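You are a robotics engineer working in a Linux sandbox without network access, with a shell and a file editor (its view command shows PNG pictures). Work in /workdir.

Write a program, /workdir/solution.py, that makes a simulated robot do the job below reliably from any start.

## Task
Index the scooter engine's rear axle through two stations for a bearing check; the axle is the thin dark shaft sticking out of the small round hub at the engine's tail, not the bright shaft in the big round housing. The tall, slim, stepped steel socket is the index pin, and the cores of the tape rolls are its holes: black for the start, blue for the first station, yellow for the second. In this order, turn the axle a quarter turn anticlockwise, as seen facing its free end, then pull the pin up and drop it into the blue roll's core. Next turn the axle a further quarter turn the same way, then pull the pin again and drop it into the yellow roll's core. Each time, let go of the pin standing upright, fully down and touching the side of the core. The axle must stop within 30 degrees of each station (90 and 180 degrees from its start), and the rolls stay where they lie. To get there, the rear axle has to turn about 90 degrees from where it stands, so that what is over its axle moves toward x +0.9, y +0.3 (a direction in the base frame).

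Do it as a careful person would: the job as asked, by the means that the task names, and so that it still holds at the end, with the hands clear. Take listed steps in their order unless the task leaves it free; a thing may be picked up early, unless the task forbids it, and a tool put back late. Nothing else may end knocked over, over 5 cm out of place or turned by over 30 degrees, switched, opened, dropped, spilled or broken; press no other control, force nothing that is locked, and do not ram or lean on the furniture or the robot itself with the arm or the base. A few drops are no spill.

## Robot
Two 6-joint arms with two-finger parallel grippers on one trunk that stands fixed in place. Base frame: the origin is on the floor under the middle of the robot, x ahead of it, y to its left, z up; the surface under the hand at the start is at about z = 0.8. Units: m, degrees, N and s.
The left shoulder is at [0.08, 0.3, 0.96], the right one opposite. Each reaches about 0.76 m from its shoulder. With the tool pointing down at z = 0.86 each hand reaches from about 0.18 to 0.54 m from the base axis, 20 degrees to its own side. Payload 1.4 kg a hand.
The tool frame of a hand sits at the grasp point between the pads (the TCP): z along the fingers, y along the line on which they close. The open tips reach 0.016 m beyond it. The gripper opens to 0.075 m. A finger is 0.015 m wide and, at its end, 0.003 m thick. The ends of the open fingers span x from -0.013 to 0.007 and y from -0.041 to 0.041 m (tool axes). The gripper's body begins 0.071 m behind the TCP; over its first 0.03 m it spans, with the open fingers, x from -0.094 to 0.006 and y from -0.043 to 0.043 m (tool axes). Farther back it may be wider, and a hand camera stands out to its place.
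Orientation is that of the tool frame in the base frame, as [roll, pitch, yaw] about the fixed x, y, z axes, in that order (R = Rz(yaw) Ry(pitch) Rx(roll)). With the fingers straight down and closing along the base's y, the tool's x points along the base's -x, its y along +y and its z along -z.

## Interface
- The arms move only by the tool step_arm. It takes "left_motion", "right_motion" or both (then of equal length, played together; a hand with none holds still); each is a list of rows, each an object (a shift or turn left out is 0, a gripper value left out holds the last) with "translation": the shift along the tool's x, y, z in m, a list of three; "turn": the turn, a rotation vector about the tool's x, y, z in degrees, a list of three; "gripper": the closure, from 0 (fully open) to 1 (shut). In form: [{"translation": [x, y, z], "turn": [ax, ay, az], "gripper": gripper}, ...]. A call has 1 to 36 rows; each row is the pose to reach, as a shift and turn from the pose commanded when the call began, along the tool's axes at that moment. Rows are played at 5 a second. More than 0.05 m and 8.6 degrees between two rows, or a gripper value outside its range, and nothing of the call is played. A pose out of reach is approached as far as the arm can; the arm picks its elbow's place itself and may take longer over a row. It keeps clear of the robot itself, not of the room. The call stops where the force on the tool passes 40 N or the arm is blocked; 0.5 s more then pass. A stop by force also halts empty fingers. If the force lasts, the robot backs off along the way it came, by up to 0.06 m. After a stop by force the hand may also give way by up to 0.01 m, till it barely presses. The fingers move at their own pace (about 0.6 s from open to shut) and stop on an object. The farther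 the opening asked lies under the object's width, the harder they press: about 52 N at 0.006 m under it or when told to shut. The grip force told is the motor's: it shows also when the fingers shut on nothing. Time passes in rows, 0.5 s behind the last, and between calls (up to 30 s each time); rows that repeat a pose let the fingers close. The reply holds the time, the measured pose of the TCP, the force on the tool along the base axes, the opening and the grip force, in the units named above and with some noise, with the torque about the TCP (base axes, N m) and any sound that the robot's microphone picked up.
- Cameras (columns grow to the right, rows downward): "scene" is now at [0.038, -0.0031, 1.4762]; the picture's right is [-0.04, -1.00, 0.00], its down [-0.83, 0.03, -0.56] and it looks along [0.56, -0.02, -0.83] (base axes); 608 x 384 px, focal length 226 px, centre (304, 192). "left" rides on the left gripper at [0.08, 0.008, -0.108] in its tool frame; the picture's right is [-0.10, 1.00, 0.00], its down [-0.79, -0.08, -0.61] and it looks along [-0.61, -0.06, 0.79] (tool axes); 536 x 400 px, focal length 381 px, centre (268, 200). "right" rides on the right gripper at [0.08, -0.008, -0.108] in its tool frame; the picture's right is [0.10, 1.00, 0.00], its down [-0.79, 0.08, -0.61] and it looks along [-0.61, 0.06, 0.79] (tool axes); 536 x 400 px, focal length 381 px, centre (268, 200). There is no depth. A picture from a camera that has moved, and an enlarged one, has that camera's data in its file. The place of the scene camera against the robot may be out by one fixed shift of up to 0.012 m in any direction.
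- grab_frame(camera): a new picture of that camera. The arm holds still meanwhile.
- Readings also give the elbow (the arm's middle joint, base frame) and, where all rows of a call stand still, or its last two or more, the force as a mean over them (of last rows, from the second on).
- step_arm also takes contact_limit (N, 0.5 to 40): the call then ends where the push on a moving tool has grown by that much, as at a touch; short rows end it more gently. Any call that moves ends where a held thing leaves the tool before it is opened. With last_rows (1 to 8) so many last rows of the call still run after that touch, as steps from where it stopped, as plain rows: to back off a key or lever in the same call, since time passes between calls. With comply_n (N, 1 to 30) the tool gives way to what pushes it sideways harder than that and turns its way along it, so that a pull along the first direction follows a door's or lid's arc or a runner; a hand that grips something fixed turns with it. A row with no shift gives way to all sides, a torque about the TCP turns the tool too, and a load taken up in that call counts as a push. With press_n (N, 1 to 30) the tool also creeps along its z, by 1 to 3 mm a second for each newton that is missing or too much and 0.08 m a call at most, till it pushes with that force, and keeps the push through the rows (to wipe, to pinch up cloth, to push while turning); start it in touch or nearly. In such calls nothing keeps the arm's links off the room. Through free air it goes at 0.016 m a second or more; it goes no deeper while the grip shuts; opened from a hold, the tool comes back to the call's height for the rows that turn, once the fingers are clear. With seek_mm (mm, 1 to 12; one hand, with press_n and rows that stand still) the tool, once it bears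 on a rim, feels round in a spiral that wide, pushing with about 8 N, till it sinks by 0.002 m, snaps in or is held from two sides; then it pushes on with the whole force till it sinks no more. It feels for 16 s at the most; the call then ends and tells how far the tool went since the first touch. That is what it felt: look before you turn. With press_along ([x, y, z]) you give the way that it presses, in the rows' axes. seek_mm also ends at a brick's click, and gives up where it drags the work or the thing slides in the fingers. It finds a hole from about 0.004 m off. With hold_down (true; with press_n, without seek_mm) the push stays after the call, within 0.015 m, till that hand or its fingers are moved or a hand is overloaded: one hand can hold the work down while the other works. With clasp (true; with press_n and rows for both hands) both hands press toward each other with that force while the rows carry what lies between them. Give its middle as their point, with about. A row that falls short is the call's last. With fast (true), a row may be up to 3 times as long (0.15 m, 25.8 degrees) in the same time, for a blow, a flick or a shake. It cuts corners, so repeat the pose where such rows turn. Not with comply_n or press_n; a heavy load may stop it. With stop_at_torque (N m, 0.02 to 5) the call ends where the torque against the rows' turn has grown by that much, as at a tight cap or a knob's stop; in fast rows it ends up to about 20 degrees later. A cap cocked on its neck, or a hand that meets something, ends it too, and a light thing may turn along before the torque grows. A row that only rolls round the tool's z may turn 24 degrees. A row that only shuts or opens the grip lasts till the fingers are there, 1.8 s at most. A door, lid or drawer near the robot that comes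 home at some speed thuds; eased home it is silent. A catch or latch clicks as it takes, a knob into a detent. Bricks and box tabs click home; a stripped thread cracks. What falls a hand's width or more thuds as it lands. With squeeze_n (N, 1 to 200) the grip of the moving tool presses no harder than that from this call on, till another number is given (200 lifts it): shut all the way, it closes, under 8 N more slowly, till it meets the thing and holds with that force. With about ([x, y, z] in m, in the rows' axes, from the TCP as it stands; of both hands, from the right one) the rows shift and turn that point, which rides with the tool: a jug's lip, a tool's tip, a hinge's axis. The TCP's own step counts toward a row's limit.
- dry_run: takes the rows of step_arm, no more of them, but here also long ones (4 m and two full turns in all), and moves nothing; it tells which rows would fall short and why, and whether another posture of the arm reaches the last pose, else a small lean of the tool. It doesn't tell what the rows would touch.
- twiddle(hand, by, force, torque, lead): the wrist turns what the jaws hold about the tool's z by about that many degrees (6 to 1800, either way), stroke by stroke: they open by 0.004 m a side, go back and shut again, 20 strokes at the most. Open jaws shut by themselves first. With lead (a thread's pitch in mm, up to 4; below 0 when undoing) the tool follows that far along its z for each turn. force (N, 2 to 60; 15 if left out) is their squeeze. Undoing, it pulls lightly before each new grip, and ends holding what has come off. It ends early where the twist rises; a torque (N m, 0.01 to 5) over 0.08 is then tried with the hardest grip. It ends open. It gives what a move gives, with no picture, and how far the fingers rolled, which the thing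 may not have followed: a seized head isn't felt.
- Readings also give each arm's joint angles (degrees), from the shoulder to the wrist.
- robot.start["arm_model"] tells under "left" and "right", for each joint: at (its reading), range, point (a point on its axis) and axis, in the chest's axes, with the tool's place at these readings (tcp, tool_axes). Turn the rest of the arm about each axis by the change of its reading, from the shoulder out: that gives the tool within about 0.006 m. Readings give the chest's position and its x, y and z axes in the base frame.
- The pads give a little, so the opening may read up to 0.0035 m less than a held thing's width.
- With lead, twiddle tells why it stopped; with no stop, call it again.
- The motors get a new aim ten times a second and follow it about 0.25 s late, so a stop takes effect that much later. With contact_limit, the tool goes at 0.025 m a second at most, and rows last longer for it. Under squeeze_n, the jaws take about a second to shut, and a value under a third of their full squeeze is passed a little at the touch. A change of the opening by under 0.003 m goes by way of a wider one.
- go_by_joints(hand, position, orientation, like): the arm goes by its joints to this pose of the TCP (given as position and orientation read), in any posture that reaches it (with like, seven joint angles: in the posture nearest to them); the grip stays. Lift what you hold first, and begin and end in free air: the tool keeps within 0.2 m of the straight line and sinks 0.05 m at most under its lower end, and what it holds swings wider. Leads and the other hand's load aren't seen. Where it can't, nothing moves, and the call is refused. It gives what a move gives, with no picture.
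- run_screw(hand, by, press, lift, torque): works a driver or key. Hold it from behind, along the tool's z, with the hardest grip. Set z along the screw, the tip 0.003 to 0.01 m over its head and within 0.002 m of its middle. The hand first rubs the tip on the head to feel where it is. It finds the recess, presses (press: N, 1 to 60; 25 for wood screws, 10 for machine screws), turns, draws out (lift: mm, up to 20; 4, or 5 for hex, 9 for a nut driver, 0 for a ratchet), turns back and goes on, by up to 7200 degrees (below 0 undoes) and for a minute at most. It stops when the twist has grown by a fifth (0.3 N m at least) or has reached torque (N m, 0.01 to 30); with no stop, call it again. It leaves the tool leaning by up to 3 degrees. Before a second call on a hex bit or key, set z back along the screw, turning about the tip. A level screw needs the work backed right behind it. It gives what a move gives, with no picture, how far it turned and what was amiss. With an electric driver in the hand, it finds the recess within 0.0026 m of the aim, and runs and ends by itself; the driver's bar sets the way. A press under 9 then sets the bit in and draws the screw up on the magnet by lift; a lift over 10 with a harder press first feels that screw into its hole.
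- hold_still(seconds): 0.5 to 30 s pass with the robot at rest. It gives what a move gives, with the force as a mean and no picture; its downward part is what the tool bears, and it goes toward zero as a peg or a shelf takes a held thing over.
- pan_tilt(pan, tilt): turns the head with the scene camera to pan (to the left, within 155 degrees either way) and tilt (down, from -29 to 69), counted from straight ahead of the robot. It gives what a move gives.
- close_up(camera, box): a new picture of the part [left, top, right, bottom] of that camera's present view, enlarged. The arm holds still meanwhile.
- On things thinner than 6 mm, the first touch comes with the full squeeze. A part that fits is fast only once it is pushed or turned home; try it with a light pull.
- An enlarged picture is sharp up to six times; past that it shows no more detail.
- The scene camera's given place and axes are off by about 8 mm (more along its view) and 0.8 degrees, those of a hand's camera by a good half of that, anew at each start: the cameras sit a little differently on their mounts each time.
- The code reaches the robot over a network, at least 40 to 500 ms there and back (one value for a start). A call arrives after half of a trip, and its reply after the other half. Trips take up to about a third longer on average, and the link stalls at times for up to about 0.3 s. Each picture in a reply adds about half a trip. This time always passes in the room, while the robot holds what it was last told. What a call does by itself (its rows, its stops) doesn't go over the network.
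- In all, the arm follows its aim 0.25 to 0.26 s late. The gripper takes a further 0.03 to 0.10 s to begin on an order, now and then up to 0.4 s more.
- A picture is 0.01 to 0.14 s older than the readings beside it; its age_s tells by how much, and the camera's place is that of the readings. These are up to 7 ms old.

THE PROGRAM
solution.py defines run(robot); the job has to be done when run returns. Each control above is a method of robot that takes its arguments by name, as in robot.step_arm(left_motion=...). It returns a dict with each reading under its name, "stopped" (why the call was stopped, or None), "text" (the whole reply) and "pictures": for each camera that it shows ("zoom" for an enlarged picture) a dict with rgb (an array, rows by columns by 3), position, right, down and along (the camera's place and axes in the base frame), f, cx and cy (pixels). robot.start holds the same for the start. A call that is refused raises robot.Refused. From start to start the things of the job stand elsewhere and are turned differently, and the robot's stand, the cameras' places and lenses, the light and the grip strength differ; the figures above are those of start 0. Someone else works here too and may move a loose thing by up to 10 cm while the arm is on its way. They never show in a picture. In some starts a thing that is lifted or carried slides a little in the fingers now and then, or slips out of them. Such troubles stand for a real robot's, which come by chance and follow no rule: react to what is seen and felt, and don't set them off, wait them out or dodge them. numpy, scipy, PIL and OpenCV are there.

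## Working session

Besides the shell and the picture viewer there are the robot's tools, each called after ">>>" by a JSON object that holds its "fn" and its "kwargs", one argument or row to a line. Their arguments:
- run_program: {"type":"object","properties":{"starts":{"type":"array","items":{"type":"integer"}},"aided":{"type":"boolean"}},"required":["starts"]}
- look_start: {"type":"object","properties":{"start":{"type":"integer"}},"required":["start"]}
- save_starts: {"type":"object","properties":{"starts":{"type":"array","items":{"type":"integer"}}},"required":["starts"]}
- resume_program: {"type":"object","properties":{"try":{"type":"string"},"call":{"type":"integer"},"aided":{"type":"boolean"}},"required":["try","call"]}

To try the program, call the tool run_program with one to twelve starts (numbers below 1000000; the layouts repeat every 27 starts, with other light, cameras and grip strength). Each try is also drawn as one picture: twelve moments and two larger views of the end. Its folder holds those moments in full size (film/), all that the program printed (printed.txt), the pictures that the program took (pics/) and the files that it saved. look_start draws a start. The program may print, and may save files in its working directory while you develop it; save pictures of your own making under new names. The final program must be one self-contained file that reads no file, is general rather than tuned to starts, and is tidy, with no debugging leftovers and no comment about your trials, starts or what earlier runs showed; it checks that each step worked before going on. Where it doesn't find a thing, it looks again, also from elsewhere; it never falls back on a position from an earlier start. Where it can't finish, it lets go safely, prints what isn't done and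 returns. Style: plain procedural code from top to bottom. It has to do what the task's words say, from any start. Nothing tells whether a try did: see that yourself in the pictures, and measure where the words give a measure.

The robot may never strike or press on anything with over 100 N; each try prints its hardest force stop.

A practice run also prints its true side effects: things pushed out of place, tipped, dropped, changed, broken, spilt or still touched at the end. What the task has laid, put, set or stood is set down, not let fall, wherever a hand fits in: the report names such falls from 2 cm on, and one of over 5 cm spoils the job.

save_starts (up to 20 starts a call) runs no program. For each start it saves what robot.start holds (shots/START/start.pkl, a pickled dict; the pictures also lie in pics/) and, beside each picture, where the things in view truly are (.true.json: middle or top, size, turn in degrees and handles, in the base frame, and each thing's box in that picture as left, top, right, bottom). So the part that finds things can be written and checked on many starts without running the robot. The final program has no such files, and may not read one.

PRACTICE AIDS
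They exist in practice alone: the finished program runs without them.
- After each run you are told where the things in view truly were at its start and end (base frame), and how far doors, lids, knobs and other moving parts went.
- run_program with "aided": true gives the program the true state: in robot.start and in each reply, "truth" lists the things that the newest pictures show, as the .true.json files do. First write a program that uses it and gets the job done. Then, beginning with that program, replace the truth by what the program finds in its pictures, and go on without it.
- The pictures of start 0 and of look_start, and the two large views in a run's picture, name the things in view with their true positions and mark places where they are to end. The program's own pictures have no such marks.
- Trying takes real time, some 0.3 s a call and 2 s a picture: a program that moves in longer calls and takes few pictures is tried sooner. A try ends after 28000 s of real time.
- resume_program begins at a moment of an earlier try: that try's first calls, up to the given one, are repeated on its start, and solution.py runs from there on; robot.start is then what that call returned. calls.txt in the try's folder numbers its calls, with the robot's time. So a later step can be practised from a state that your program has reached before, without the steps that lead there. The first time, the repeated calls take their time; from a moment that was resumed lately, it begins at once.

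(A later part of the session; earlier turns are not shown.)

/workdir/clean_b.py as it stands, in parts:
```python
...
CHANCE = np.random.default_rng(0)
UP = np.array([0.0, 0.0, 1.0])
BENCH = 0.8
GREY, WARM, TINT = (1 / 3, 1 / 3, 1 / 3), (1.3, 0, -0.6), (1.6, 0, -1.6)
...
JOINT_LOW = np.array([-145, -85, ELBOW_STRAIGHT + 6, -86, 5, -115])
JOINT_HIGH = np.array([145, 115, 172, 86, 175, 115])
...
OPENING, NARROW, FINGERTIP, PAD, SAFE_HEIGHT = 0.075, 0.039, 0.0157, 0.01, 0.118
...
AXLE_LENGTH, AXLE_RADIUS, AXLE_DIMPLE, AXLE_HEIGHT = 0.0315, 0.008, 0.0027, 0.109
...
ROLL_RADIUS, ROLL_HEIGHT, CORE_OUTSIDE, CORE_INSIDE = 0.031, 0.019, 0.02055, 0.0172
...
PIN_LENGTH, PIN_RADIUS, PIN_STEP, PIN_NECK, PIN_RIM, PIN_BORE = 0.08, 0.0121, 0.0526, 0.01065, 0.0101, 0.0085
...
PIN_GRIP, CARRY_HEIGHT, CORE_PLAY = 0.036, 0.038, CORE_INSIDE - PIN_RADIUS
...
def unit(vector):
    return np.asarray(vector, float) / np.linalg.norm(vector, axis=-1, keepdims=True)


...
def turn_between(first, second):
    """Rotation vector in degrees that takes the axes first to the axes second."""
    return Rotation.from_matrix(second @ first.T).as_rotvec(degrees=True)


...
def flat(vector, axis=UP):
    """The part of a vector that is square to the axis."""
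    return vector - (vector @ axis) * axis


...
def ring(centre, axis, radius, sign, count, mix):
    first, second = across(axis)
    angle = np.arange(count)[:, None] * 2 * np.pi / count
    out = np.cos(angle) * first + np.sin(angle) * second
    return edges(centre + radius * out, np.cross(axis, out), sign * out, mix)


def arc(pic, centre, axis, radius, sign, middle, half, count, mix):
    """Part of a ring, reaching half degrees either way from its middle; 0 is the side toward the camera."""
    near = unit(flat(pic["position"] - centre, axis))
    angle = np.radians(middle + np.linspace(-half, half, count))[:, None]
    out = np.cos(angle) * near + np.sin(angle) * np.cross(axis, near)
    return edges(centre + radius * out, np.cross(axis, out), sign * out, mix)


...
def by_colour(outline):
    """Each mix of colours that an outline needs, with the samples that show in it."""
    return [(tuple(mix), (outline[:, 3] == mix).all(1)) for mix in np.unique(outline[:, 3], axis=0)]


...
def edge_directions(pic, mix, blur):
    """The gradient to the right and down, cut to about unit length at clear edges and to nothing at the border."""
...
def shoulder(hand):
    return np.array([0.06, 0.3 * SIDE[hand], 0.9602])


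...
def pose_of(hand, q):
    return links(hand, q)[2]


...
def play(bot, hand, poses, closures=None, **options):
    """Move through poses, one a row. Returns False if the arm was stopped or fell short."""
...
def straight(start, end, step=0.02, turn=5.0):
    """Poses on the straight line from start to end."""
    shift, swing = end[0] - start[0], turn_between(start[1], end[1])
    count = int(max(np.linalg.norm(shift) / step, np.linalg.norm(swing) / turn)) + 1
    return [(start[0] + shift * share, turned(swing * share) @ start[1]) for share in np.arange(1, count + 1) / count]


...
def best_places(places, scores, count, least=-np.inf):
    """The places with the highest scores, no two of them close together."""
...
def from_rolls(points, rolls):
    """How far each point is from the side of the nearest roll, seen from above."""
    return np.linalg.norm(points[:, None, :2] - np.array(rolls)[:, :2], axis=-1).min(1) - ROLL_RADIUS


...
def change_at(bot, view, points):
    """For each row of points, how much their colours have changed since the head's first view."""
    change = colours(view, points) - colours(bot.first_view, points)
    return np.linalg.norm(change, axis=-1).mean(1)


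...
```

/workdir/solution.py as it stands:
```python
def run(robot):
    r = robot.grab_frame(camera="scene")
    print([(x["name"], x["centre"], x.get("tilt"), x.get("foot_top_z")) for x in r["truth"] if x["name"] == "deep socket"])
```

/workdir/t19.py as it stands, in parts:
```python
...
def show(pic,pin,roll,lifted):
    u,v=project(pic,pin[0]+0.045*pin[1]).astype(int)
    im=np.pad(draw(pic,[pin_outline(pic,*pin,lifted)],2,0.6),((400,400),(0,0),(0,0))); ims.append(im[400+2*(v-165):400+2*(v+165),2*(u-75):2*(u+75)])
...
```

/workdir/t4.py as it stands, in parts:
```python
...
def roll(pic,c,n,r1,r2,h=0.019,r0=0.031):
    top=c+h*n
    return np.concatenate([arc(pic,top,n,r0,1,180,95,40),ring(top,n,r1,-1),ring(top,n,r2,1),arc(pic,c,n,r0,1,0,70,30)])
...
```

>>> {"fn": "resume_program", "kwargs": {
  "try": "041_start137",
  "call": 122,
  "aided": true
}}

```text
start 137: the program ran to its end; ended at 151 s after 1 calls; force stops 0; side effects: none; picture: runs/048_start137/film.png
truly, at the start (base frame, m): rear axle middle [0.758, -0.187, 0.909], turned to 0.0 degrees (shut 0.0, open 360.0); deep socket middle [0.45, 0.15, 0.84], turned -90.0 degrees; insulating tape middle [0.378, 0.02, 0.809], turned -2.0 degrees; insulating tape middle [0.361, -0.092, 0.809], turned 110.0 degrees; centre stand middle [0.412, -0.356, 0.905], turned to -0.0 degrees (shut 85.0, open 0.0); insulating tape middle [0.45, 0.15, 0.809], turned -90.0 degrees; long string of old sealant middle [0.504, -0.353, 0.802]; short string of old sealant middle [0.511, -0.348, 0.802]; grey hose middle [0.584, -0.108, 0.844]; water pump pliers middle [0.631, -0.334, 0.809], turned -90.0 degrees; grease brush middle [0.63, 0.24, 0.808], turned 2.0 degrees; gearbox cover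 middle [0.597, 0.439, 0.807], turned -86.0 degrees; pliers handle middle [0.628, -0.318, 0.81], turned to -0.0 degrees (shut -3.0, open 28.0); piston middle [0.67, 0.29, 0.823], turned -70.0 degrees; crankcase bolt middle [0.502, -0.307, 1.145], turned -161.0 degrees; scooter engine middle [0.631, -0.376, 1.034], turned -161.0 degrees
truly, at the end (base frame, m): rear axle middle [0.758, -0.187, 0.909], turned to 83.8 degrees (shut 0.0, open 360.0); deep socket middle [0.381, 0.024, 0.84], turned -111.0 degrees; insulating tape middle [0.378, 0.02, 0.809], turned -2.0 degrees; insulating tape middle [0.361, -0.092, 0.809], turned 110.0 degrees; centre stand middle [0.412, -0.356, 0.905], turned to -0.0 degrees (shut 85.0, open 0.0); lighter flint wheel middle [0.326, -0.537, 0.865], turned to -0.0 degrees (shut 0.0, open 360.0); lighter gas key middle [0.321, -0.539, 0.859], slid to -0.0 (shut 0.0, open 0.003); engine spark plug middle [0.404, -0.396, 1.173], turned to 0.0 degrees (shut 0.0, open 360.0); lighter middle [0.329, -0.537, 0.834], turned -165.0 degrees; crankshaft middle [0.514, -0.278, 1.063], turned to 0.0 degrees (shut 0.0, open 360.0); insulating tape middle [0.448, 0.151, 0.809], turned -90.0 degrees; ratchet middle [0.438, -0.622, 0.811], turned 129.0 degrees; clear box lid middle [0.381, -0.703, 0.854], turned to 69.0 degrees (shut 0.0, open 170.0); clear plastic box middle [0.363, -0.72, 0.811], turned 132.0 degrees
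truly, parts that move: rear axle turns from 0 (shut) to 360 (open) degrees: 0 at the start, 0 to 83.8 on the way, 83.8 at the end; centre stand turns from 85 (shut) to 0 (open) degrees: -0 at the start, -0 to -0 on the way, -0 at the end; pliers handle turns from -3 (shut) to 28 (open) degrees: -0 at the start, -0 to -0 on the way, -0 at the end; engine spark plug turns from 0 (shut) to 360 (open) degrees: 0 at the start, 0 to 0 on the way, 0 at the end; crankshaft turns from 0 (shut) to 360 (open) degrees: 0 at the start, 0 to 0 on the way, 0 at the end; clear box lid turns from 0 (shut) to 170 (open) degrees: 69 at the start, 69 to 69 on the way, 69 at the end; lighter flint wheel turns from 0 (shut) to 360 (open) degrees: -0 at the start, -0 to -0 on the way, -0 at the end; lighter gas key slides from 0 (shut) to 3 (open) mm: -0 at the start, -0 to -0 on the way, -0 at the end
[('deep socket', [0.381, 0.024, 0.84], 0, [0.8, 0.88])]
```

>>> {"fn": "resume_program", "kwargs": {
  "try": "041_start138",
  "call": 119,
  "aided": true
}}

```text
start 138: the program ran to its end; ended at 199 s after 1 calls; force stops 0; side effects: none; picture: runs/049_start138/film.png
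truly, at the start (base frame, m): rear axle middle [0.758, -0.287, 0.909], turned to 0.0 degrees (shut 0.0, open 360.0); deep socket middle [0.45, 0.05, 0.84], turned -90.0 degrees; insulating tape middle [0.355, -0.097, 0.809], turned -97.0 degrees; insulating tape middle [0.347, -0.198, 0.809], turned -52.0 degrees; centre stand middle [0.412, -0.456, 0.905], turned to -0.0 degrees (shut 85.0, open 0.0); long string of old sealant middle [0.504, -0.453, 0.802]; short string of old sealant middle [0.511, -0.448, 0.802]; grey hose middle [0.584, -0.208, 0.844]; gearbox cover middle [0.597, 0.339, 0.807], turned -86.0 degrees; water pump pliers middle [0.631, -0.434, 0.809], turned -90.0 degrees; battery pack latch middle [0.595, 0.45, 0.831], turned to -0.0 degrees (shut 0.0, open 14.0); insulating tape middle [0.45, 0.05, 0.809], turned -90.0 degrees; pliers handle middle [0.628, -0.418, 0.81], turned to -0.0 degrees (shut -3.0, open 28.0); grease brush middle [0.63, 0.14, 0.808], turned 2.0 degrees; piston middle [0.67, 0.19, 0.823], turned -70.0 degrees; crankcase bolt middle [0.502, -0.407, 1.145], turned -161.0 degrees
truly, at the end (base frame, m): rear axle middle [0.758, -0.287, 0.909], turned to 87.3 degrees (shut 0.0, open 360.0); deep socket middle [0.358, -0.096, 0.84], turned -113.0 degrees; insulating tape middle [0.353, -0.098, 0.809], turned -98.0 degrees; insulating tape middle [0.347, -0.198, 0.809], turned -52.0 degrees; centre stand middle [0.412, -0.456, 0.905], turned to -0.0 degrees (shut 85.0, open 0.0); crankcase bolt middle [0.456, -0.433, 1.082], turned -161.0 degrees; engine spark plug middle [0.404, -0.496, 1.173], turned to 0.0 degrees (shut 0.0, open 360.0); crankshaft middle [0.514, -0.378, 1.063], turned to 0.0 degrees (shut 0.0, open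 360.0); crankcase bolt middle [0.502, -0.407, 1.145], turned -161.0 degrees; lighter middle [0.329, -0.637, 0.834], turned -165.0 degrees; long string of old sealant middle [0.504, -0.453, 0.802]; crankcase bolt middle [0.535, -0.432, 1.182], turned -161.0 degrees; short string of old sealant middle [0.511, -0.448, 0.802]
truly, parts that move: rear axle turns from 0 (shut) to 360 (open) degrees: 0 at the start, 0 to 87.3 on the way, 87.3 at the end; centre stand turns from 85 (shut) to 0 (open) degrees: -0 at the start, -0 to -0 on the way, -0 at the end; battery pack latch turns from 0 (shut) to 14 (open) degrees: -0 at the start, -0 to -0 on the way, -0 at the end; pliers handle turns from -3 (shut) to 28 (open) degrees: -0 at the start, -0 to -0 on the way, -0 at the end; engine spark plug turns from 0 (shut) to 360 (open) degrees: 0 at the start, 0 to 0 on the way, 0 at the end; crankshaft turns from 0 (shut) to 360 (open) degrees: 0 at the start, 0 to 0 on the way, 0 at the end
[('deep socket', [0.358, -0.096, 0.84], 0, [0.8, 0.88])]
```

>>> {"fn": "resume_program", "kwargs": {
  "try": "041_start139",
  "call": 140,
  "aided": true
}}

```text
start 139: the program ran to its end; ended at 175 s after 1 calls; force stops 0; side effects: none; picture: runs/050_start139/film.png
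truly, at the start (base frame, m): rear axle middle [0.758, -0.387, 0.909], turned to 0.0 degrees (shut 0.0, open 360.0); deep socket middle [0.45, -0.05, 0.84], turned -90.0 degrees; insulating tape middle [0.353, -0.15, 0.809], turned 175.0 degrees; insulating tape middle [0.376, -0.257, 0.809], turned -133.0 degrees; grey hose middle [0.584, -0.308, 0.844]; battery pack latch middle [0.595, 0.35, 0.831], turned to -0.0 degrees (shut 0.0, open 14.0); gearbox cover middle [0.597, 0.239, 0.807], turned -86.0 degrees; centre stand middle [0.412, -0.556, 0.905], turned to -0.0 degrees (shut 85.0, open 0.0); battery pack middle [0.65, 0.35, 0.822], turned -90.0 degrees; insulating tape middle [0.45, -0.05, 0.809], turned -90.0 degrees; crankshaft middle [0.514, -0.478, 1.063], turned to 0.0 degrees (shut 0.0, open 360.0); blue rag middle [0.616, 0.458, 0.803], its own corners [[0.544, 0.514, 0.803], [0.564, 0.386, 0.803], [0.69, 0.402, 0.805], [0.671, 0.53, 0.804]], 100% lying open; long string of old sealant middle [0.504, -0.553, 0.802]; water pump pliers middle [0.631, -0.534, 0.809], turned -90.0 degrees; new spark plug middle [0.59, 0.547, 0.81], turned -82.0 degrees; pliers handle middle [0.628, -0.518, 0.81], turned to -0.0 degrees (shut -3.0, open 28.0)
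truly, at the end (base frame, m): rear axle middle [0.758, -0.387, 0.909], turned to 90.2 degrees (shut 0.0, open 360.0); deep socket middle [0.35, -0.147, 0.84], turned -94.0 degrees; insulating tape middle [0.353, -0.151, 0.809], turned 174.0 degrees; insulating tape middle [0.376, -0.257, 0.809], turned -133.0 degrees; centre stand middle [0.412, -0.556, 0.905], turned to -0.0 degrees (shut 85.0, open 0.0); crankcase bolt middle [0.456, -0.533, 1.082], turned -161.0 degrees; crankshaft middle [0.514, -0.478, 1.063], turned to 0.0 degrees (shut 0.0, open 360.0); crankcase bolt middle [0.502, -0.507, 1.145], turned -161.0 degrees; lighter flint wheel middle [0.326, -0.737, 0.865], turned to -0.0 degrees (shut 0.0, open 360.0); crankcase bolt middle [0.535, -0.532, 1.182], turned -161.0 degrees; long string of old sealant middle [0.504, -0.553, 0.802]; short string of old sealant middle [0.511, -0.548, 0.802]; lighter middle [0.329, -0.737, 0.834], turned -165.0 degrees; grey hose middle [0.584, -0.308, 0.844]
truly, parts that move: rear axle turns from 0 (shut) to 360 (open) degrees: 0 at the start, 0 to 90.2 on the way, 90.2 at the end; battery pack latch turns from 0 (shut) to 14 (open) degrees: -0 at the start, -0 to -0 on the way, -0 at the end; centre stand turns from 85 (shut) to 0 (open) degrees: -0 at the start, -0 to -0 on the way, -0 at the end; crankshaft turns from 0 (shut) to 360 (open) degrees: 0 at the start, 0 to 0 on the way, 0 at the end; pliers handle turns from -3 (shut) to 28 (open) degrees: -0 at the start, -0 to -0 on the way, -0 at the end; lighter flint wheel turns from 0 (shut) to 360 (open) degrees: -0 at the start, -0 to -0 on the way, -0 at the end
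[('deep socket', [0.35, -0.147, 0.84], 0, [0.8, 0.88])]
```

>>> {"fn": "resume_program", "kwargs": {
  "try": "041_start140",
  "call": 117,
  "aided": true
}}

```text
start 140: the program ran to its end; ended at 168 s after 1 calls; force stops 0; side effects: none; picture: runs/051_start140/film.png
truly, at the start (base frame, m): rear axle middle [0.708, -0.237, 0.909], turned to 0.0 degrees (shut 0.0, open 360.0); deep socket middle [0.4, 0.1, 0.84], turned -90.0 degrees; insulating tape middle [0.356, -0.01, 0.809], turned -53.0 degrees; insulating tape middle [0.291, -0.122, 0.809], turned 176.0 degrees; grey hose middle [0.534, -0.158, 0.844]; centre stand middle [0.362, -0.406, 0.905], turned to -0.0 degrees (shut 85.0, open 0.0); gearbox cover middle [0.547, 0.389, 0.807], turned -86.0 degrees; long string of old sealant middle [0.454, -0.403, 0.802]; insulating tape middle [0.4, 0.1, 0.809], turned -90.0 degrees; grease brush middle [0.58, 0.19, 0.808], turned 2.0 degrees; water pump pliers middle [0.581, -0.384, 0.809], turned -90.0 degrees; piston middle [0.62, 0.24, 0.823], turned -70.0 degrees; pliers handle middle [0.578, -0.368, 0.81], turned to -0.0 degrees (shut -3.0, open 28.0); battery pack latch middle [0.545, 0.5, 0.831], turned to -0.0 degrees (shut 0.0, open 14.0); carburettor float bowl middle [0.65, 0.32, 0.813], turned -78.0 degrees; battery pack middle [0.6, 0.5, 0.822], turned -90.0 degrees
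truly, at the end (base frame, m): rear axle middle [0.708, -0.237, 0.909], turned to 90.7 degrees (shut 0.0, open 360.0); deep socket middle [0.357, -0.007, 0.84], turned -105.0 degrees; insulating tape middle [0.353, -0.011, 0.809], turned -56.0 degrees; insulating tape middle [0.291, -0.122, 0.809], turned 176.0 degrees; centre stand middle [0.362, -0.406, 0.905], turned to -0.0 degrees (shut 85.0, open 0.0); crankcase bolt middle [0.406, -0.383, 1.082], turned -161.0 degrees; engine spark plug middle [0.354, -0.446, 1.173], turned to -0.0 degrees (shut 0.0, open 360.0); lighter flint wheel middle [0.276, -0.587, 0.865], turned to -0.0 degrees (shut 0.0, open 360.0); lighter gas key middle [0.271, -0.589, 0.859], slid to -0.0 (shut 0.0, open 0.003); crankshaft middle [0.464, -0.328, 1.063], turned to 0.0 degrees (shut 0.0, open 360.0); lighter middle [0.279, -0.587, 0.834], turned -165.0 degrees; crankcase bolt middle [0.452, -0.357, 1.145], turned -161.0 degrees; long string of old sealant middle [0.454, -0.403, 0.802]; crankcase bolt middle [0.485, -0.382, 1.182], turned -161.0 degrees; short string of old sealant middle [0.461, -0.398, 0.802]; scooter engine middle [0.581, -0.426, 1.034], turned -161.0 degrees
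truly, parts that move: rear axle turns from 0 (shut) to 360 (open) degrees: 0 at the start, -0.6 to 90.7 on the way, 90.7 at the end; centre stand turns from 85 (shut) to 0 (open) degrees: -0 at the start, -0 to -0 on the way, -0 at the end; pliers handle turns from -3 (shut) to 28 (open) degrees: -0 at the start, -0 to -0 on the way, -0 at the end; battery pack latch turns from 0 (shut) to 14 (open) degrees: -0 at the start, -0 to -0 on the way, -0 at the end; engine spark plug turns from 0 (shut) to 360 (open) degrees: 0 at the start, 0 to 0 on the way, -0 at the end; clear box lid turns from 0 (shut) to 170 (open) degrees: 69 at the start, 69 to 69 on the way, 69 at the end; crankshaft turns from 0 (shut) to 360 (open) degrees: 0 at the start, 0 to 0 on the way, 0 at the end; lighter flint wheel turns from 0 (shut) to 360 (open) degrees: -0 at the start, -0 to -0 on the way, -0 at the end
[('deep socket', [0.357, -0.007, 0.84], 0, [0.8, 0.88])]
```

>>> {"fn": "resume_program", "kwargs": {
  "try": "041_start141",
  "call": 145,
  "aided": true
}}

```text
start 141: the program ran to its end; ended at 168 s after 1 calls; force stops 0; side effects: none; picture: runs/052_start141/film.png
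truly, at the start (base frame, m): rear axle middle [0.708, -0.237, 0.909], turned to 0.0 degrees (shut 0.0, open 360.0); deep socket middle [0.4, 0.1, 0.84], turned -90.0 degrees; insulating tape middle [0.424, -0.008, 0.809], turned 52.0 degrees; insulating tape middle [0.286, -0.144, 0.809], turned -137.0 degrees; grey hose middle [0.534, -0.158, 0.844]; centre stand middle [0.362, -0.406, 0.905], turned to -0.0 degrees (shut 85.0, open 0.0); gearbox cover middle [0.547, 0.389, 0.807], turned -86.0 degrees; long string of old sealant middle [0.454, -0.403, 0.802]; insulating tape middle [0.4, 0.1, 0.809], turned -90.0 degrees; grease brush middle [0.58, 0.19, 0.808], turned 2.0 degrees; water pump pliers middle [0.581, -0.384, 0.809], turned -90.0 degrees; piston middle [0.62, 0.24, 0.823], turned -70.0 degrees; pliers handle middle [0.578, -0.368, 0.81], turned to -0.0 degrees (shut -3.0, open 28.0); battery pack latch middle [0.545, 0.5, 0.831], turned to -0.0 degrees (shut 0.0, open 14.0); carburettor float bowl middle [0.65, 0.32, 0.813], turned -78.0 degrees; scooter engine middle [0.581, -0.426, 1.034], turned -161.0 degrees
truly, at the end (base frame, m): rear axle middle [0.708, -0.237, 0.909], turned to 87.7 degrees (shut 0.0, open 360.0); deep socket middle [0.427, -0.005, 0.84], turned -102.0 degrees; insulating tape middle [0.424, -0.01, 0.809], turned 54.0 degrees; insulating tape middle [0.286, -0.144, 0.809], turned -137.0 degrees; centre stand middle [0.362, -0.406, 0.905], turned to -0.0 degrees (shut 85.0, open 0.0); crankcase bolt middle [0.406, -0.383, 1.082], turned -161.0 degrees; engine spark plug middle [0.354, -0.446, 1.173], turned to 0.0 degrees (shut 0.0, open 360.0); lighter gas key middle [0.271, -0.589, 0.859], slid to -0.0 (shut 0.0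, open 0.003); crankshaft middle [0.464, -0.328, 1.063], turned to 0.0 degrees (shut 0.0, open 360.0); crankcase bolt middle [0.452, -0.357, 1.145], turned -161.0 degrees; lighter middle [0.279, -0.587, 0.834], turned -165.0 degrees; long string of old sealant middle [0.454, -0.403, 0.802]; crankcase bolt middle [0.485, -0.382, 1.182], turned -161.0 degrees; short string of old sealant middle [0.461, -0.398, 0.802]; scooter engine middle [0.581, -0.426, 1.034], turned -161.0 degrees; insulating tape middle [0.399, 0.101, 0.809], turned -90.0 degrees
truly, parts that move: rear axle turns from 0 (shut) to 360 (open) degrees: 0 at the start, -0.8 to 87.7 on the way, 87.7 at the end; centre stand turns from 85 (shut) to 0 (open) degrees: -0 at the start, -0 to -0 on the way, -0 at the end; pliers handle turns from -3 (shut) to 28 (open) degrees: -0 at the start, -0 to -0 on the way, -0 at the end; battery pack latch turns from 0 (shut) to 14 (open) degrees: -0 at the start, -0 to -0 on the way, -0 at the end; engine spark plug turns from 0 (shut) to 360 (open) degrees: 0 at the start, 0 to 0 on the way, 0 at the end; crankshaft turns from 0 (shut) to 360 (open) degrees: 0 at the start, 0 to 0 on the way, 0 at the end; lighter gas key slides from 0 (shut) to 3 (open) mm: -0 at the start, -0 to -0 on the way, -0 at the end
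[('deep socket', [0.427, -0.005, 0.84], 0, [0.8, 0.88])]
```

>>> {"fn": "resume_program", "kwargs": {
  "try": "041_start142",
  "call": 127,
  "aided": true
}}

```text
start 142: the program ran to its end; ended at 168 s after 1 calls; force stops 0; side effects: none; picture: runs/053_start142/film.png
truly, at the start (base frame, m): rear axle middle [0.708, -0.137, 0.909], turned to 0.0 degrees (shut 0.0, open 360.0); deep socket middle [0.4, 0.2, 0.84], turned -90.0 degrees; insulating tape middle [0.362, 0.073, 0.809], turned 34.0 degrees; insulating tape middle [0.304, -0.049, 0.809], turned -174.0 degrees; lighter flint wheel middle [0.276, -0.487, 0.865], turned to -0.0 degrees (shut 0.0, open 360.0); lighter gas key middle [0.271, -0.489, 0.859], slid to -0.0 (shut 0.0, open 0.003); lighter middle [0.279, -0.487, 0.834], turned -165.0 degrees; engine spark plug middle [0.354, -0.346, 1.173], turned to 0.0 degrees (shut 0.0, open 360.0); centre stand middle [0.362, -0.306, 0.905], turned to -0.0 degrees (shut 85.0, open 0.0); crankcase bolt middle [0.406, -0.283, 1.082], turned -161.0 degrees; insulating tape middle [0.4, 0.2, 0.809], turned -90.0 degrees; clear box lid middle [0.331, -0.653, 0.854], turned to 69.0 degrees (shut 0.0, open 170.0); ratchet middle [0.388, -0.572, 0.811], turned 129.0 degrees; clear plastic box middle [0.313, -0.67, 0.811], turned 132.0 degrees; crankcase bolt middle [0.452, -0.257, 1.145], turned -161.0 degrees; crankshaft middle [0.464, -0.228, 1.063], turned to 0.0 degrees (shut 0.0, open 360.0)
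truly, at the end (base frame, m): rear axle middle [0.708, -0.137, 0.909], turned to 85.7 degrees (shut 0.0, open 360.0); deep socket middle [0.365, 0.077, 0.84], turned -113.0 degrees; insulating tape middle [0.362, 0.072, 0.809], turned 36.0 degrees; insulating tape middle [0.304, -0.049, 0.809], turned -174.0 degrees; lighter flint wheel middle [0.276, -0.487, 0.865], turned to -0.0 degrees (shut 0.0, open 360.0); lighter gas key middle [0.271, -0.489, 0.859], slid to -0.0 (shut 0.0, open 0.003); centre stand middle [0.362, -0.306, 0.905], turned to -0.0 degrees (shut 85.0, open 0.0); engine spark plug middle [0.354, -0.346, 1.173], turned to -0.0 degrees (shut 0.0, open 360.0); lighter middle [0.279, -0.487, 0.834], turned -165.0 degrees; crankcase bolt middle [0.406, -0.283, 1.082], turned -161.0 degrees; crankshaft middle [0.464, -0.228, 1.063], turned to 0.0 degrees (shut 0.0, open 360.0); crankcase bolt middle [0.452, -0.257, 1.145], turned -161.0 degrees; insulating tape middle [0.396, 0.201, 0.809], turned -89.0 degrees; long string of old sealant middle [0.454, -0.303, 0.802]; ratchet middle [0.388, -0.572, 0.811], turned 129.0 degrees; short string of old sealant middle [0.461, -0.298, 0.802]
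truly, parts that move: rear axle turns from 0 (shut) to 360 (open) degrees: 0 at the start, 0 to 85.7 on the way, 85.7 at the end; lighter flint wheel turns from 0 (shut) to 360 (open) degrees: -0 at the start, -0 to -0 on the way, -0 at the end; lighter gas key slides from 0 (shut) to 3 (open) mm: -0 at the start, -0 to -0 on the way, -0 at the end; engine spark plug turns from 0 (shut) to 360 (open) degrees: 0 at the start, 0 to 0 on the way, -0 at the end; centre stand turns from 85 (shut) to 0 (open) degrees: -0 at the start, -0 to -0 on the way, -0 at the end; clear box lid turns from 0 (shut) to 170 (open) degrees: 69 at the start, 69 to 69 on the way, 69 at the end; crankshaft turns from 0 (shut) to 360 (open) degrees: 0 at the start, 0 to 0 on the way, 0 at the end; ratchet reversing lever turns from -25 (shut) to 25 (open) degrees: 25 at the start, 25 to 25 on the way, 25 at the end
[('deep socket', [0.365, 0.077, 0.84], 0, [0.8, 0.88])]
```

>>> {"fn": "resume_program", "kwargs": {
  "try": "041_start143",
  "call": 152,
  "aided": true
}}

```text
start 143: the program ran to its end; ended at 172 s after 1 calls; force stops 0; side effects: none; picture: runs/054_start143/film.png
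truly, at the start (base frame, m): rear axle middle [0.708, -0.237, 0.909], turned to 0.0 degrees (shut 0.0, open 360.0); deep socket middle [0.4, 0.1, 0.84], turned -90.0 degrees; insulating tape middle [0.435, -0.093, 0.809], turned -5.0 degrees; insulating tape middle [0.28, -0.102, 0.809], turned -128.0 degrees; grey hose middle [0.534, -0.158, 0.844]; centre stand middle [0.362, -0.406, 0.905], turned to -0.0 degrees (shut 85.0, open 0.0); gearbox cover middle [0.547, 0.389, 0.807], turned -86.0 degrees; insulating tape middle [0.4, 0.1, 0.809], turned -90.0 degrees; grease brush middle [0.58, 0.19, 0.808], turned 2.0 degrees; water pump pliers middle [0.581, -0.384, 0.809], turned -90.0 degrees; piston middle [0.62, 0.24, 0.823], turned -70.0 degrees; pliers handle middle [0.578, -0.368, 0.81], turned to -0.0 degrees (shut -3.0, open 28.0); carburettor float bowl middle [0.65, 0.32, 0.813], turned -78.0 degrees; crankcase bolt middle [0.505, -0.341, 1.102], turned -161.0 degrees; scooter engine middle [0.581, -0.426, 1.034], turned -161.0 degrees; battery pack middle [0.6, 0.5, 0.822], turned -90.0 degrees
truly, at the end (base frame, m): rear axle middle [0.708, -0.237, 0.909], turned to 87.9 degrees (shut 0.0, open 360.0); deep socket middle [0.436, -0.09, 0.84], turned -104.0 degrees; insulating tape middle [0.433, -0.094, 0.809], turned -6.0 degrees; insulating tape middle [0.28, -0.102, 0.809], turned -128.0 degrees; centre stand middle [0.362, -0.406, 0.905], turned to -0.0 degrees (shut 85.0, open 0.0); crankcase bolt middle [0.406, -0.383, 1.082], turned -161.0 degrees; engine spark plug middle [0.354, -0.446, 1.173], turned to 0.0 degrees (shut 0.0, open 360.0); lighter flint wheel middle [0.276, -0.587, 0.865], turned to -0.0 degrees (shut 0.0, open 360.0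); crankshaft middle [0.464, -0.328, 1.063], turned to 0.0 degrees (shut 0.0, open 360.0); lighter gas key middle [0.271, -0.589, 0.859], slid to -0.0 (shut 0.0, open 0.003); crankcase bolt middle [0.452, -0.357, 1.145], turned -161.0 degrees; lighter middle [0.279, -0.587, 0.834], turned -165.0 degrees; crankcase bolt middle [0.505, -0.341, 1.102], turned -161.0 degrees; crankcase bolt middle [0.489, -0.346, 1.154], turned -161.0 degrees; long string of old sealant middle [0.454, -0.403, 0.802]; crankcase bolt middle [0.485, -0.382, 1.182], turned -161.0 degrees
truly, parts that move: rear axle turns from 0 (shut) to 360 (open) degrees: 0 at the start, 0 to 88.1 on the way, 87.9 at the end; centre stand turns from 85 (shut) to 0 (open) degrees: -0 at the start, -0 to -0 on the way, -0 at the end; pliers handle turns from -3 (shut) to 28 (open) degrees: -0 at the start, -0 to -0 on the way, -0 at the end; engine spark plug turns from 0 (shut) to 360 (open) degrees: 0 at the start, 0 to 0 on the way, 0 at the end; ultrasonic cleaner start button slides from 0 (shut) to 3 (open) mm: -0 at the start, -0 to -0 on the way, -0 at the end; crankshaft turns from 0 (shut) to 360 (open) degrees: 0 at the start, 0 to 0 on the way, 0 at the end; lighter flint wheel turns from 0 (shut) to 360 (open) degrees: -0 at the start, -0 to -0 on the way, -0 at the end; lighter gas key slides from 0 (shut) to 3 (open) mm: -0 at the start, -0 to -0 on the way, -0 at the end
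[('deep socket', [0.436, -0.09, 0.84], 0, [0.8, 0.88])]
```

```bash
cd /workdir && python3 strip.py && md5sum solution.py bak/clean_b.py && cat strip.py && awk 'length>120 {print FILENAME":"FNR": "length": "$0}' solution.py && python3 - <<'EOF'
import ast,collections
src=open('/workdir/solution.py').read(); t=ast.parse(src)
loads=collections.Counter(n.id for n in ast.walk(t) if isinstance(n,ast.Name) and isinstance(n.ctx,ast.Load))
top=[]
for n in t.body:
    if isinstance(n,(ast.FunctionDef,ast.ClassDef)): top.append(n.name)
    elif isinstance(n,ast.Assign): top+=[x.id for g in n.targets for x in ast.walk(g) if isinstance(x,ast.Name)]
print('unused top',[x for x in top if not loads[x]])
for f in t.body:
    if isinstance(f,ast.FunctionDef):
        l={n.id for n in ast.walk(f) if isinstance(n,ast.Name) and isinstance(n.ctx,ast.Load)}
        s={n.id for n in ast.walk(f) if isinstance(n,ast.Name) and isinstance(n.ctx,ast.Store)}|{a.arg for a in f.args.args}
        if s-l-{'_'}: print(f.name,s-l-{'_'})
EOF
```

```text
1341 lines
30b95e3fcef239c43da967b4b6ad84cc  solution.py
30b95e3fcef239c43da967b4b6ad84cc  bak/clean_b.py
import glob,re,ast
out=''
for f in sorted(glob.glob('/workdir/src/*.py')):
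    out+=''.join(l for l in open(f) if not re.match(r'\s*(DBG|LOG|st|report)\(',l))
out=re.sub(r'\n{4,}','\n\n\n',out).rstrip('\n')+'\n'
ast.parse(out)
assert not re.search(r'\b(DBG|LOG|report|mm|truth)\b|\bst\(',out), re.findall(r'.*\b(?:DBG|LOG|report|mm|truth)\b.*',out)
open('/workdir/solution.py','w').write(out); print(out.count('\n'),'lines')
solution.py:50: 122: PIN_RINGS = ((0.0152, PIN_RADIUS), (0.0166, PIN_RADIUS), (PIN_STEP, PIN_RADIUS), (0.0533, PIN_NECK), (PIN_LENGTH, 0.0103))
solution.py:197: 124:     layers = [(*(np.pad(each, size) for each in edge_directions(pic, mix, blur)), part) for mix, part in by_colour(outline)]
solution.py:308: 122:         rows = [{"translation": (axes.T @ (to - place)).tolist(), "turn": (axes.T @ turn_between(axes, to_axes)).tolist()}
solution.py:340: 125:     return play(bot, hand, straight(bot.aim[hand], pose_of(hand, np.clip(now + wanted + lead, JOINT_LOW, JOINT_HIGH)), step))
solution.py:347: 125:         if np.linalg.norm(target[0] - place) < tolerance and np.linalg.norm(turn_between(axes, target[1])) < 700 * tolerance:
solution.py:372: 123:     With a hub, the arm and its camera must also keep off the trunk, and off the engine behind the plane of the hub's face.
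solution.py:380: 122:         clear = min(clear, ((points - hub[0]) @ hub[1]).min(), np.linalg.norm(points[:, :2], axis=1).min() - TRUNK_RADIUS)
solution.py:425: 121:         play(bot, hand, straight((place, axes), (place + rise * (UP - 0.35 * unit(flat(place - shoulder(hand)))), axes)))
solution.py:469: 124:         for k, (bright, count) in enumerate(((-outward, 12), (-outward, 4), (axes[:, 2], 2), (outward, 10), (outward, 10))):
solution.py:505: 124:     return np.stack(np.meshgrid(np.arange(0.2, 0.9, step), np.arange(-0.55, 0.55, step), BENCH + height), -1).reshape(-1, 3)
solution.py:530: 127:     tape, around = (colours(pic, tops[:, None] + ring(np.zeros(3), UP, radius, 1, 12, GREY)[:, 0]) for radius in (0.026, 0.05))
solution.py:581: 128:                                    for guess in turned(np.arange(-21, 22, 7)[:, None] * UP) @ axis), key=lambda found: found[0])
solution.py:610: 122:     return np.concatenate([ring(tip, axis, AXLE_DIMPLE, 1, 20, GREY), ring(tip, axis, AXLE_RADIUS - 0.001, -1, 12, GREY)])
solution.py:638: 122:     """The splines as a complex number: its angle over their count is where they stand, its size how clearly they show."""
solution.py:778: 121:     """The pin's edges above the roll. Its side mirrors the bench, while its step and its top mirror the grey ceiling."""
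solution.py:810: 128:     for part in (arc(pic, top, axis, PIN_BORE, 1, 0, 60, 14, GREY), arc(pic, top, axis, PIN_RIM - 0.0003, 1, 180, 60, 14, GREY),
solution.py:898: 124:     """Look at the roll, and at whether the pin has slid. Returns the foot's height and its way out of the core's middle."""
solution.py:1000: 127:     """Set the held pin down by feel: where it is if it hangs between the rolls, or else in the roll that the hand saw last."""
solution.py:1017: 122:         return move.top + (height - ROLL_HEIGHT) * move.normal - FINGERTIP * axes[:, 2] - 0.0033 * side * axes[:, 1], axes
solution.py:1034: 133:         gap = np.clip(2 * (ROLL_RADIUS + (move.top - place) @ toward - play_left - 0.0023), 2 * ROLL_RADIUS - 0.001, OPENING - 0.003)
solution.py:1038: 122:         if (before - after) @ toward > 0.0004 and np.linalg.norm(flat(after - move.top, move.normal)) > CORE_PLAY - 0.001:
solution.py:1085: 132:     """Short lines on a pin along z that is seen from x: their middles, their weighted spans, and which end must face the camera."""
solution.py:1132: 129:     """The pin's score, middle and axis: the best of a crowd of guesses, of which the better ones are varied ever more finely."""
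solution.py:1138: 131:         scores = np.concatenate([pin_scores(pic, field, middles[k:k + 2000], axes[k:k + 2000]) for k in range(0, len(axes), 2000)])
solution.py:1162: 122:     """The pin's foot and axis as the head camera sees them, upright in a core or where the bench has changed; or None."""
solution.py:1166: 131:     guesses = [(top, CHANCE.normal(top + 0.021 * UP, 0.004, (8000, 3)), unit(CHANCE.normal(UP, 0.04, (8000, 3)))) for top in rolls]
solution.py:1167: 132:     for place in best_places(places, change_at(bot, view, places[:, None] + ring(np.zeros(3), UP, 0.01, 1, 8, GREY)[:, 0]), 5, 0.4):
solution.py:1172: 131:         best = np.argsort(-change_at(bot, view, middles[:, None] + axes[:, None] * np.linspace(-0.034, 0.034, 5)[:, None]))[:20000]
solution.py:1174: 123:     fits = [fit_loose(enlarged(bot, "scene", view, place, 0.08), middles, axes, rolls) for place, middles, axes in guesses]
solution.py:1189: 135:         score, seen, seen_axis = fit_loose(pic, CHANCE.normal(middle, spread, (40000, 3)), unit(CHANCE.normal(axis, 0.08, (40000, 3))))
solution.py:1227: 127:                                 for flare in (-0.8, 0.28) for side in (-1, 1) for up in (0, 0.01, 0.02, 0.035, 0.05)]) @ axes.T
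solution.py:1229: 133:     return max(((from_rolls(low + aside * axes[:, 1], rolls).min(initial=0.01), aside * axes[:, 1]) for aside in (0, 0.005, -0.005)),
solution.py:1284: 129:     """Look for the pin and stand it up if it has fallen over. Returns the colour of its roll, if it is in one, and the place."""
solution.py:1325: 125:     steps = [("turning the axle to the first station", turn_axle, 90), ("moving the pin to the blue roll", move_pin, "blue"),
solution.py:1326: 131:              ("turning the axle to the second station", turn_axle, 180), ("moving the pin to the yellow roll", move_pin, "yellow")]
unused top ['run']
```

```bash
cd /workdir && cp -r src bak/src_g && cat > tidy.py <<'EOF'
import glob
files={f:open(f).read() for f in sorted(glob.glob('src/*.py'))}
def rep(old,new):
    hits=[f for f,s in files.items() if old in s]
    assert len(hits)==1 and files[hits[0]].count(old)==1,(old,hits)
    files[hits[0]]=files[hits[0]].replace(old,new)
def wrap(before,after,indent):
    rep(before+' '+after,before+'\n'+' '*indent+after)
wrap('(PIN_STEP, PIN_RADIUS),','(0.0533, PIN_NECK)',13)
wrap('edge_directions(pic, mix, blur)), part)','for mix, part in by_colour(outline)]',14)
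wrap('(axes.T @ (to - place)).tolist(),','"turn":',17)
rep('''    return play(bot, hand, straight(bot.aim[hand], pose_of(hand, np.clip(now + wanted + lead, JOINT_LOW, JOINT_HIGH)), step))''',
'''    aim = pose_of(hand, np.clip(now + wanted + lead, JOINT_LOW, JOINT_HIGH))
    return play(bot, hand, straight(bot.aim[hand], aim, step))''')
rep('''        if np.linalg.norm(target[0] - place) < tolerance and np.linalg.norm(turn_between(axes, target[1])) < 700 * tolerance:''',
'''        shift, swing = np.linalg.norm(target[0] - place), np.linalg.norm(turn_between(axes, target[1]))
        if shift < tolerance and swing < 700 * tolerance:''')
rep("With a hub, the arm and its camera must also keep off the trunk, and off the engine behind the plane of the hub's face.",
    "With a hub, the arm and its camera must also keep off the trunk, and off the engine behind the hub's face.")
wrap('clear = min(clear, ((points - hub[0]) @ hub[1]).min(),','np.linalg.norm(points[:, :2]',20)
rep('''        play(bot, hand, straight((place, axes), (place + rise * (UP - 0.35 * unit(flat(place - shoulder(hand)))), axes)))''',
'''        up_and_back = UP - 0.35 * unit(flat(place - shoulder(hand)))
        play(bot, hand, straight((place, axes), (place + rise * up_and_back, axes)))''')
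rep('''        for k, (bright, count) in enumerate(((-outward, 12), (-outward, 4), (axes[:, 2], 2), (outward, 10), (outward, 10))):''',
'''        stretches = (-outward, 12), (-outward, 4), (axes[:, 2], 2), (outward, 10), (outward, 10)
        for k, (bright, count) in enumerate(stretches):''')
rep('''    return np.stack(np.meshgrid(np.arange(0.2, 0.9, step), np.arange(-0.55, 0.55, step), BENCH + height), -1).reshape(-1, 3)''',
'''    ahead, left = np.arange(0.2, 0.9, step), np.arange(-0.55, 0.55, step)
    return np.stack(np.meshgrid(ahead, left, BENCH + height), -1).reshape(-1, 3)''')
wrap('radius, 1, 12, GREY)[:, 0])','for radius in (0.026, 0.05))',20)
wrap('np.arange(-21, 22, 7)[:, None] * UP) @ axis),','key=lambda',34)
wrap('ring(tip, axis, AXLE_DIMPLE, 1, 20, GREY),','ring(tip, axis, AXLE_RADIUS',27)
rep("The splines as a complex number: its angle over their count is where they stand, its size how clearly they show.",
    "The splines as a complex number: its angle over their count is where they stand, its size how well they show.")
rep("The pin's edges above the roll. Its side mirrors the bench, while its step and its top mirror the grey ceiling.",
    "The pin's edges above the roll. Its side mirrors the bench; its step and its top mirror the grey ceiling.")
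wrap('for part in (arc(pic, top, axis, PIN_BORE, 1, 0, 60, 14, GREY),','arc(pic',17)
rep("Look at the roll, and at whether the pin has slid. Returns the foot's height and its way out of the core's middle.",
    "Look at the roll, and whether the pin has slid. Returns the foot's height and its way off the core's middle.")
rep("Set the held pin down by feel: where it is if it hangs between the rolls, or else in the roll that the hand saw last.",
    "Set the held pin down by feel: where it is if it hangs between the rolls, or else in the roll last seen.")
rep('''        return move.top + (height - ROLL_HEIGHT) * move.normal - FINGERTIP * axes[:, 2] - 0.0033 * side * axes[:, 1], axes''',
'''        middle = move.top + (height - ROLL_HEIGHT) * move.normal
        return middle - FINGERTIP * axes[:, 2] - 0.0033 * side * axes[:, 1], axes''')
wrap('@ toward - play_left - 0.0023),','2 * ROLL_RADIUS - 0.001',22)
rep('''        if (before - after) @ toward > 0.0004 and np.linalg.norm(flat(after - move.top, move.normal)) > CORE_PLAY - 0.001:''',
'''        stirred = (before - after) @ toward > 0.0004
        if stirred and np.linalg.norm(flat(after - move.top, move.normal)) > CORE_PLAY - 0.001:''')
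rep("Short lines on a pin along z that is seen from x: their middles, their weighted spans, and which end must face the camera.",
    "Short lines on a pin along z, seen from x: their middles, weighted spans, and which end must face the camera.")
rep("The pin's score, middle and axis: the best of a crowd of guesses, of which the better ones are varied ever more finely.",
    "The pin's score, middle and axis: the best of many guesses, of which the better are varied ever more finely.")
wrap('middles[k:k + 2000], axes[k:k + 2000])','for k in range',33)
rep("The pin's foot and axis as the head camera sees them, upright in a core or where the bench has changed; or None.",
    "The pin's foot and axis as the head sees them, upright in a core or where the bench has changed; or None.")
wrap('unit(CHANCE.normal(UP, 0.04, (8000, 3))))','for top in rolls]',15)
rep('''    for place in best_places(places, change_at(bot, view, places[:, None] + ring(np.zeros(3), UP, 0.01, 1, 8, GREY)[:, 0]), 5, 0.4):''',
'''    changes = change_at(bot, view, places[:, None] + ring(np.zeros(3), UP, 0.01, 1, 8, GREY)[:, 0])
    for place in best_places(places, changes, 5, 0.4):''')
rep('''        best = np.argsort(-change_at(bot, view, middles[:, None] + axes[:, None] * np.linspace(-0.034, 0.034, 5)[:, None]))[:20000]''',
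'''        along = middles[:, None] + axes[:, None] * np.linspace(-0.034, 0.034, 5)[:, None]
        best = np.argsort(-change_at(bot, view, along))[:20000]''')
wrap('place, 0.08), middles, axes, rolls)','for place, middles, axes in guesses]',12)
wrap('CHANCE.normal(middle, spread, (40000, 3)),','unit(CHANCE',43)
wrap('for flare in (-0.8, 0.28) for side in (-1, 1)','for up in',32)
rep('''    return max(((from_rolls(low + aside * axes[:, 1], rolls).min(initial=0.01), aside * axes[:, 1]) for aside in (0, 0.005, -0.005)),
               key=lambda each: each[0])''',
'''    return max(((from_rolls(low + aside * axes[:, 1], rolls).min(initial=0.01), aside * axes[:, 1])
                for aside in (0, 0.005, -0.005)), key=lambda each: each[0])''')
rep("Look for the pin and stand it up if it has fallen over. Returns the colour of its roll, if it is in one, and the place.",
    "Look for the pin and stand it up if it has fallen. Returns its roll's colour, if it is in one, and its place.")
wrap('turn_axle, 90),','("moving the pin to the blue',13)
wrap('turn_axle, 180),','("moving the pin to the yellow',13)
for f,s in files.items(): open(f,'w').write(s.rstrip('\n')+'\n\n\n')
EOF
python3 tidy.py && python3 strip.py && awk 'length>120 {print FNR": "length": "$0}' solution.py; diff bak/clean_b.py solution.py | grep -E '^>' | cut -c1-125 | wc -l; grep -n -B3 '^# -----' solution.py | grep -v -E '^[0-9]+-$|^--|# -----' | head -20; python3 -c "
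import ast;ast.parse(open('solution.py').read())"; cp solution.py bak/clean_c.py; md5sum solution.py
```

```text
1368 lines
63
60-    """An arm met something on a way that should have been free."""
93-    return vector - (vector @ axis) * axis
250-    return x * loose, (np.abs(result.fun[:found.sum()]) < 1.3).sum() / len(found)
435-    park(bot, hand)
506-            bot.camera_shift[hand], bot.camera_quality[hand] = shift, quality
611-    raise Trouble(f"{name} was not found")
762-    withdraw(bot, hand)
826-    return foot + shifts[scores.argmax()]
1083-    withdraw(bot, hand)
1218-    raise Trouble("the hand did not find the dropped pin")
1318-    raise Trouble("the pin does not stay upright")
c613fa190b86c284f77b77bfb73a544c  solution.py
```

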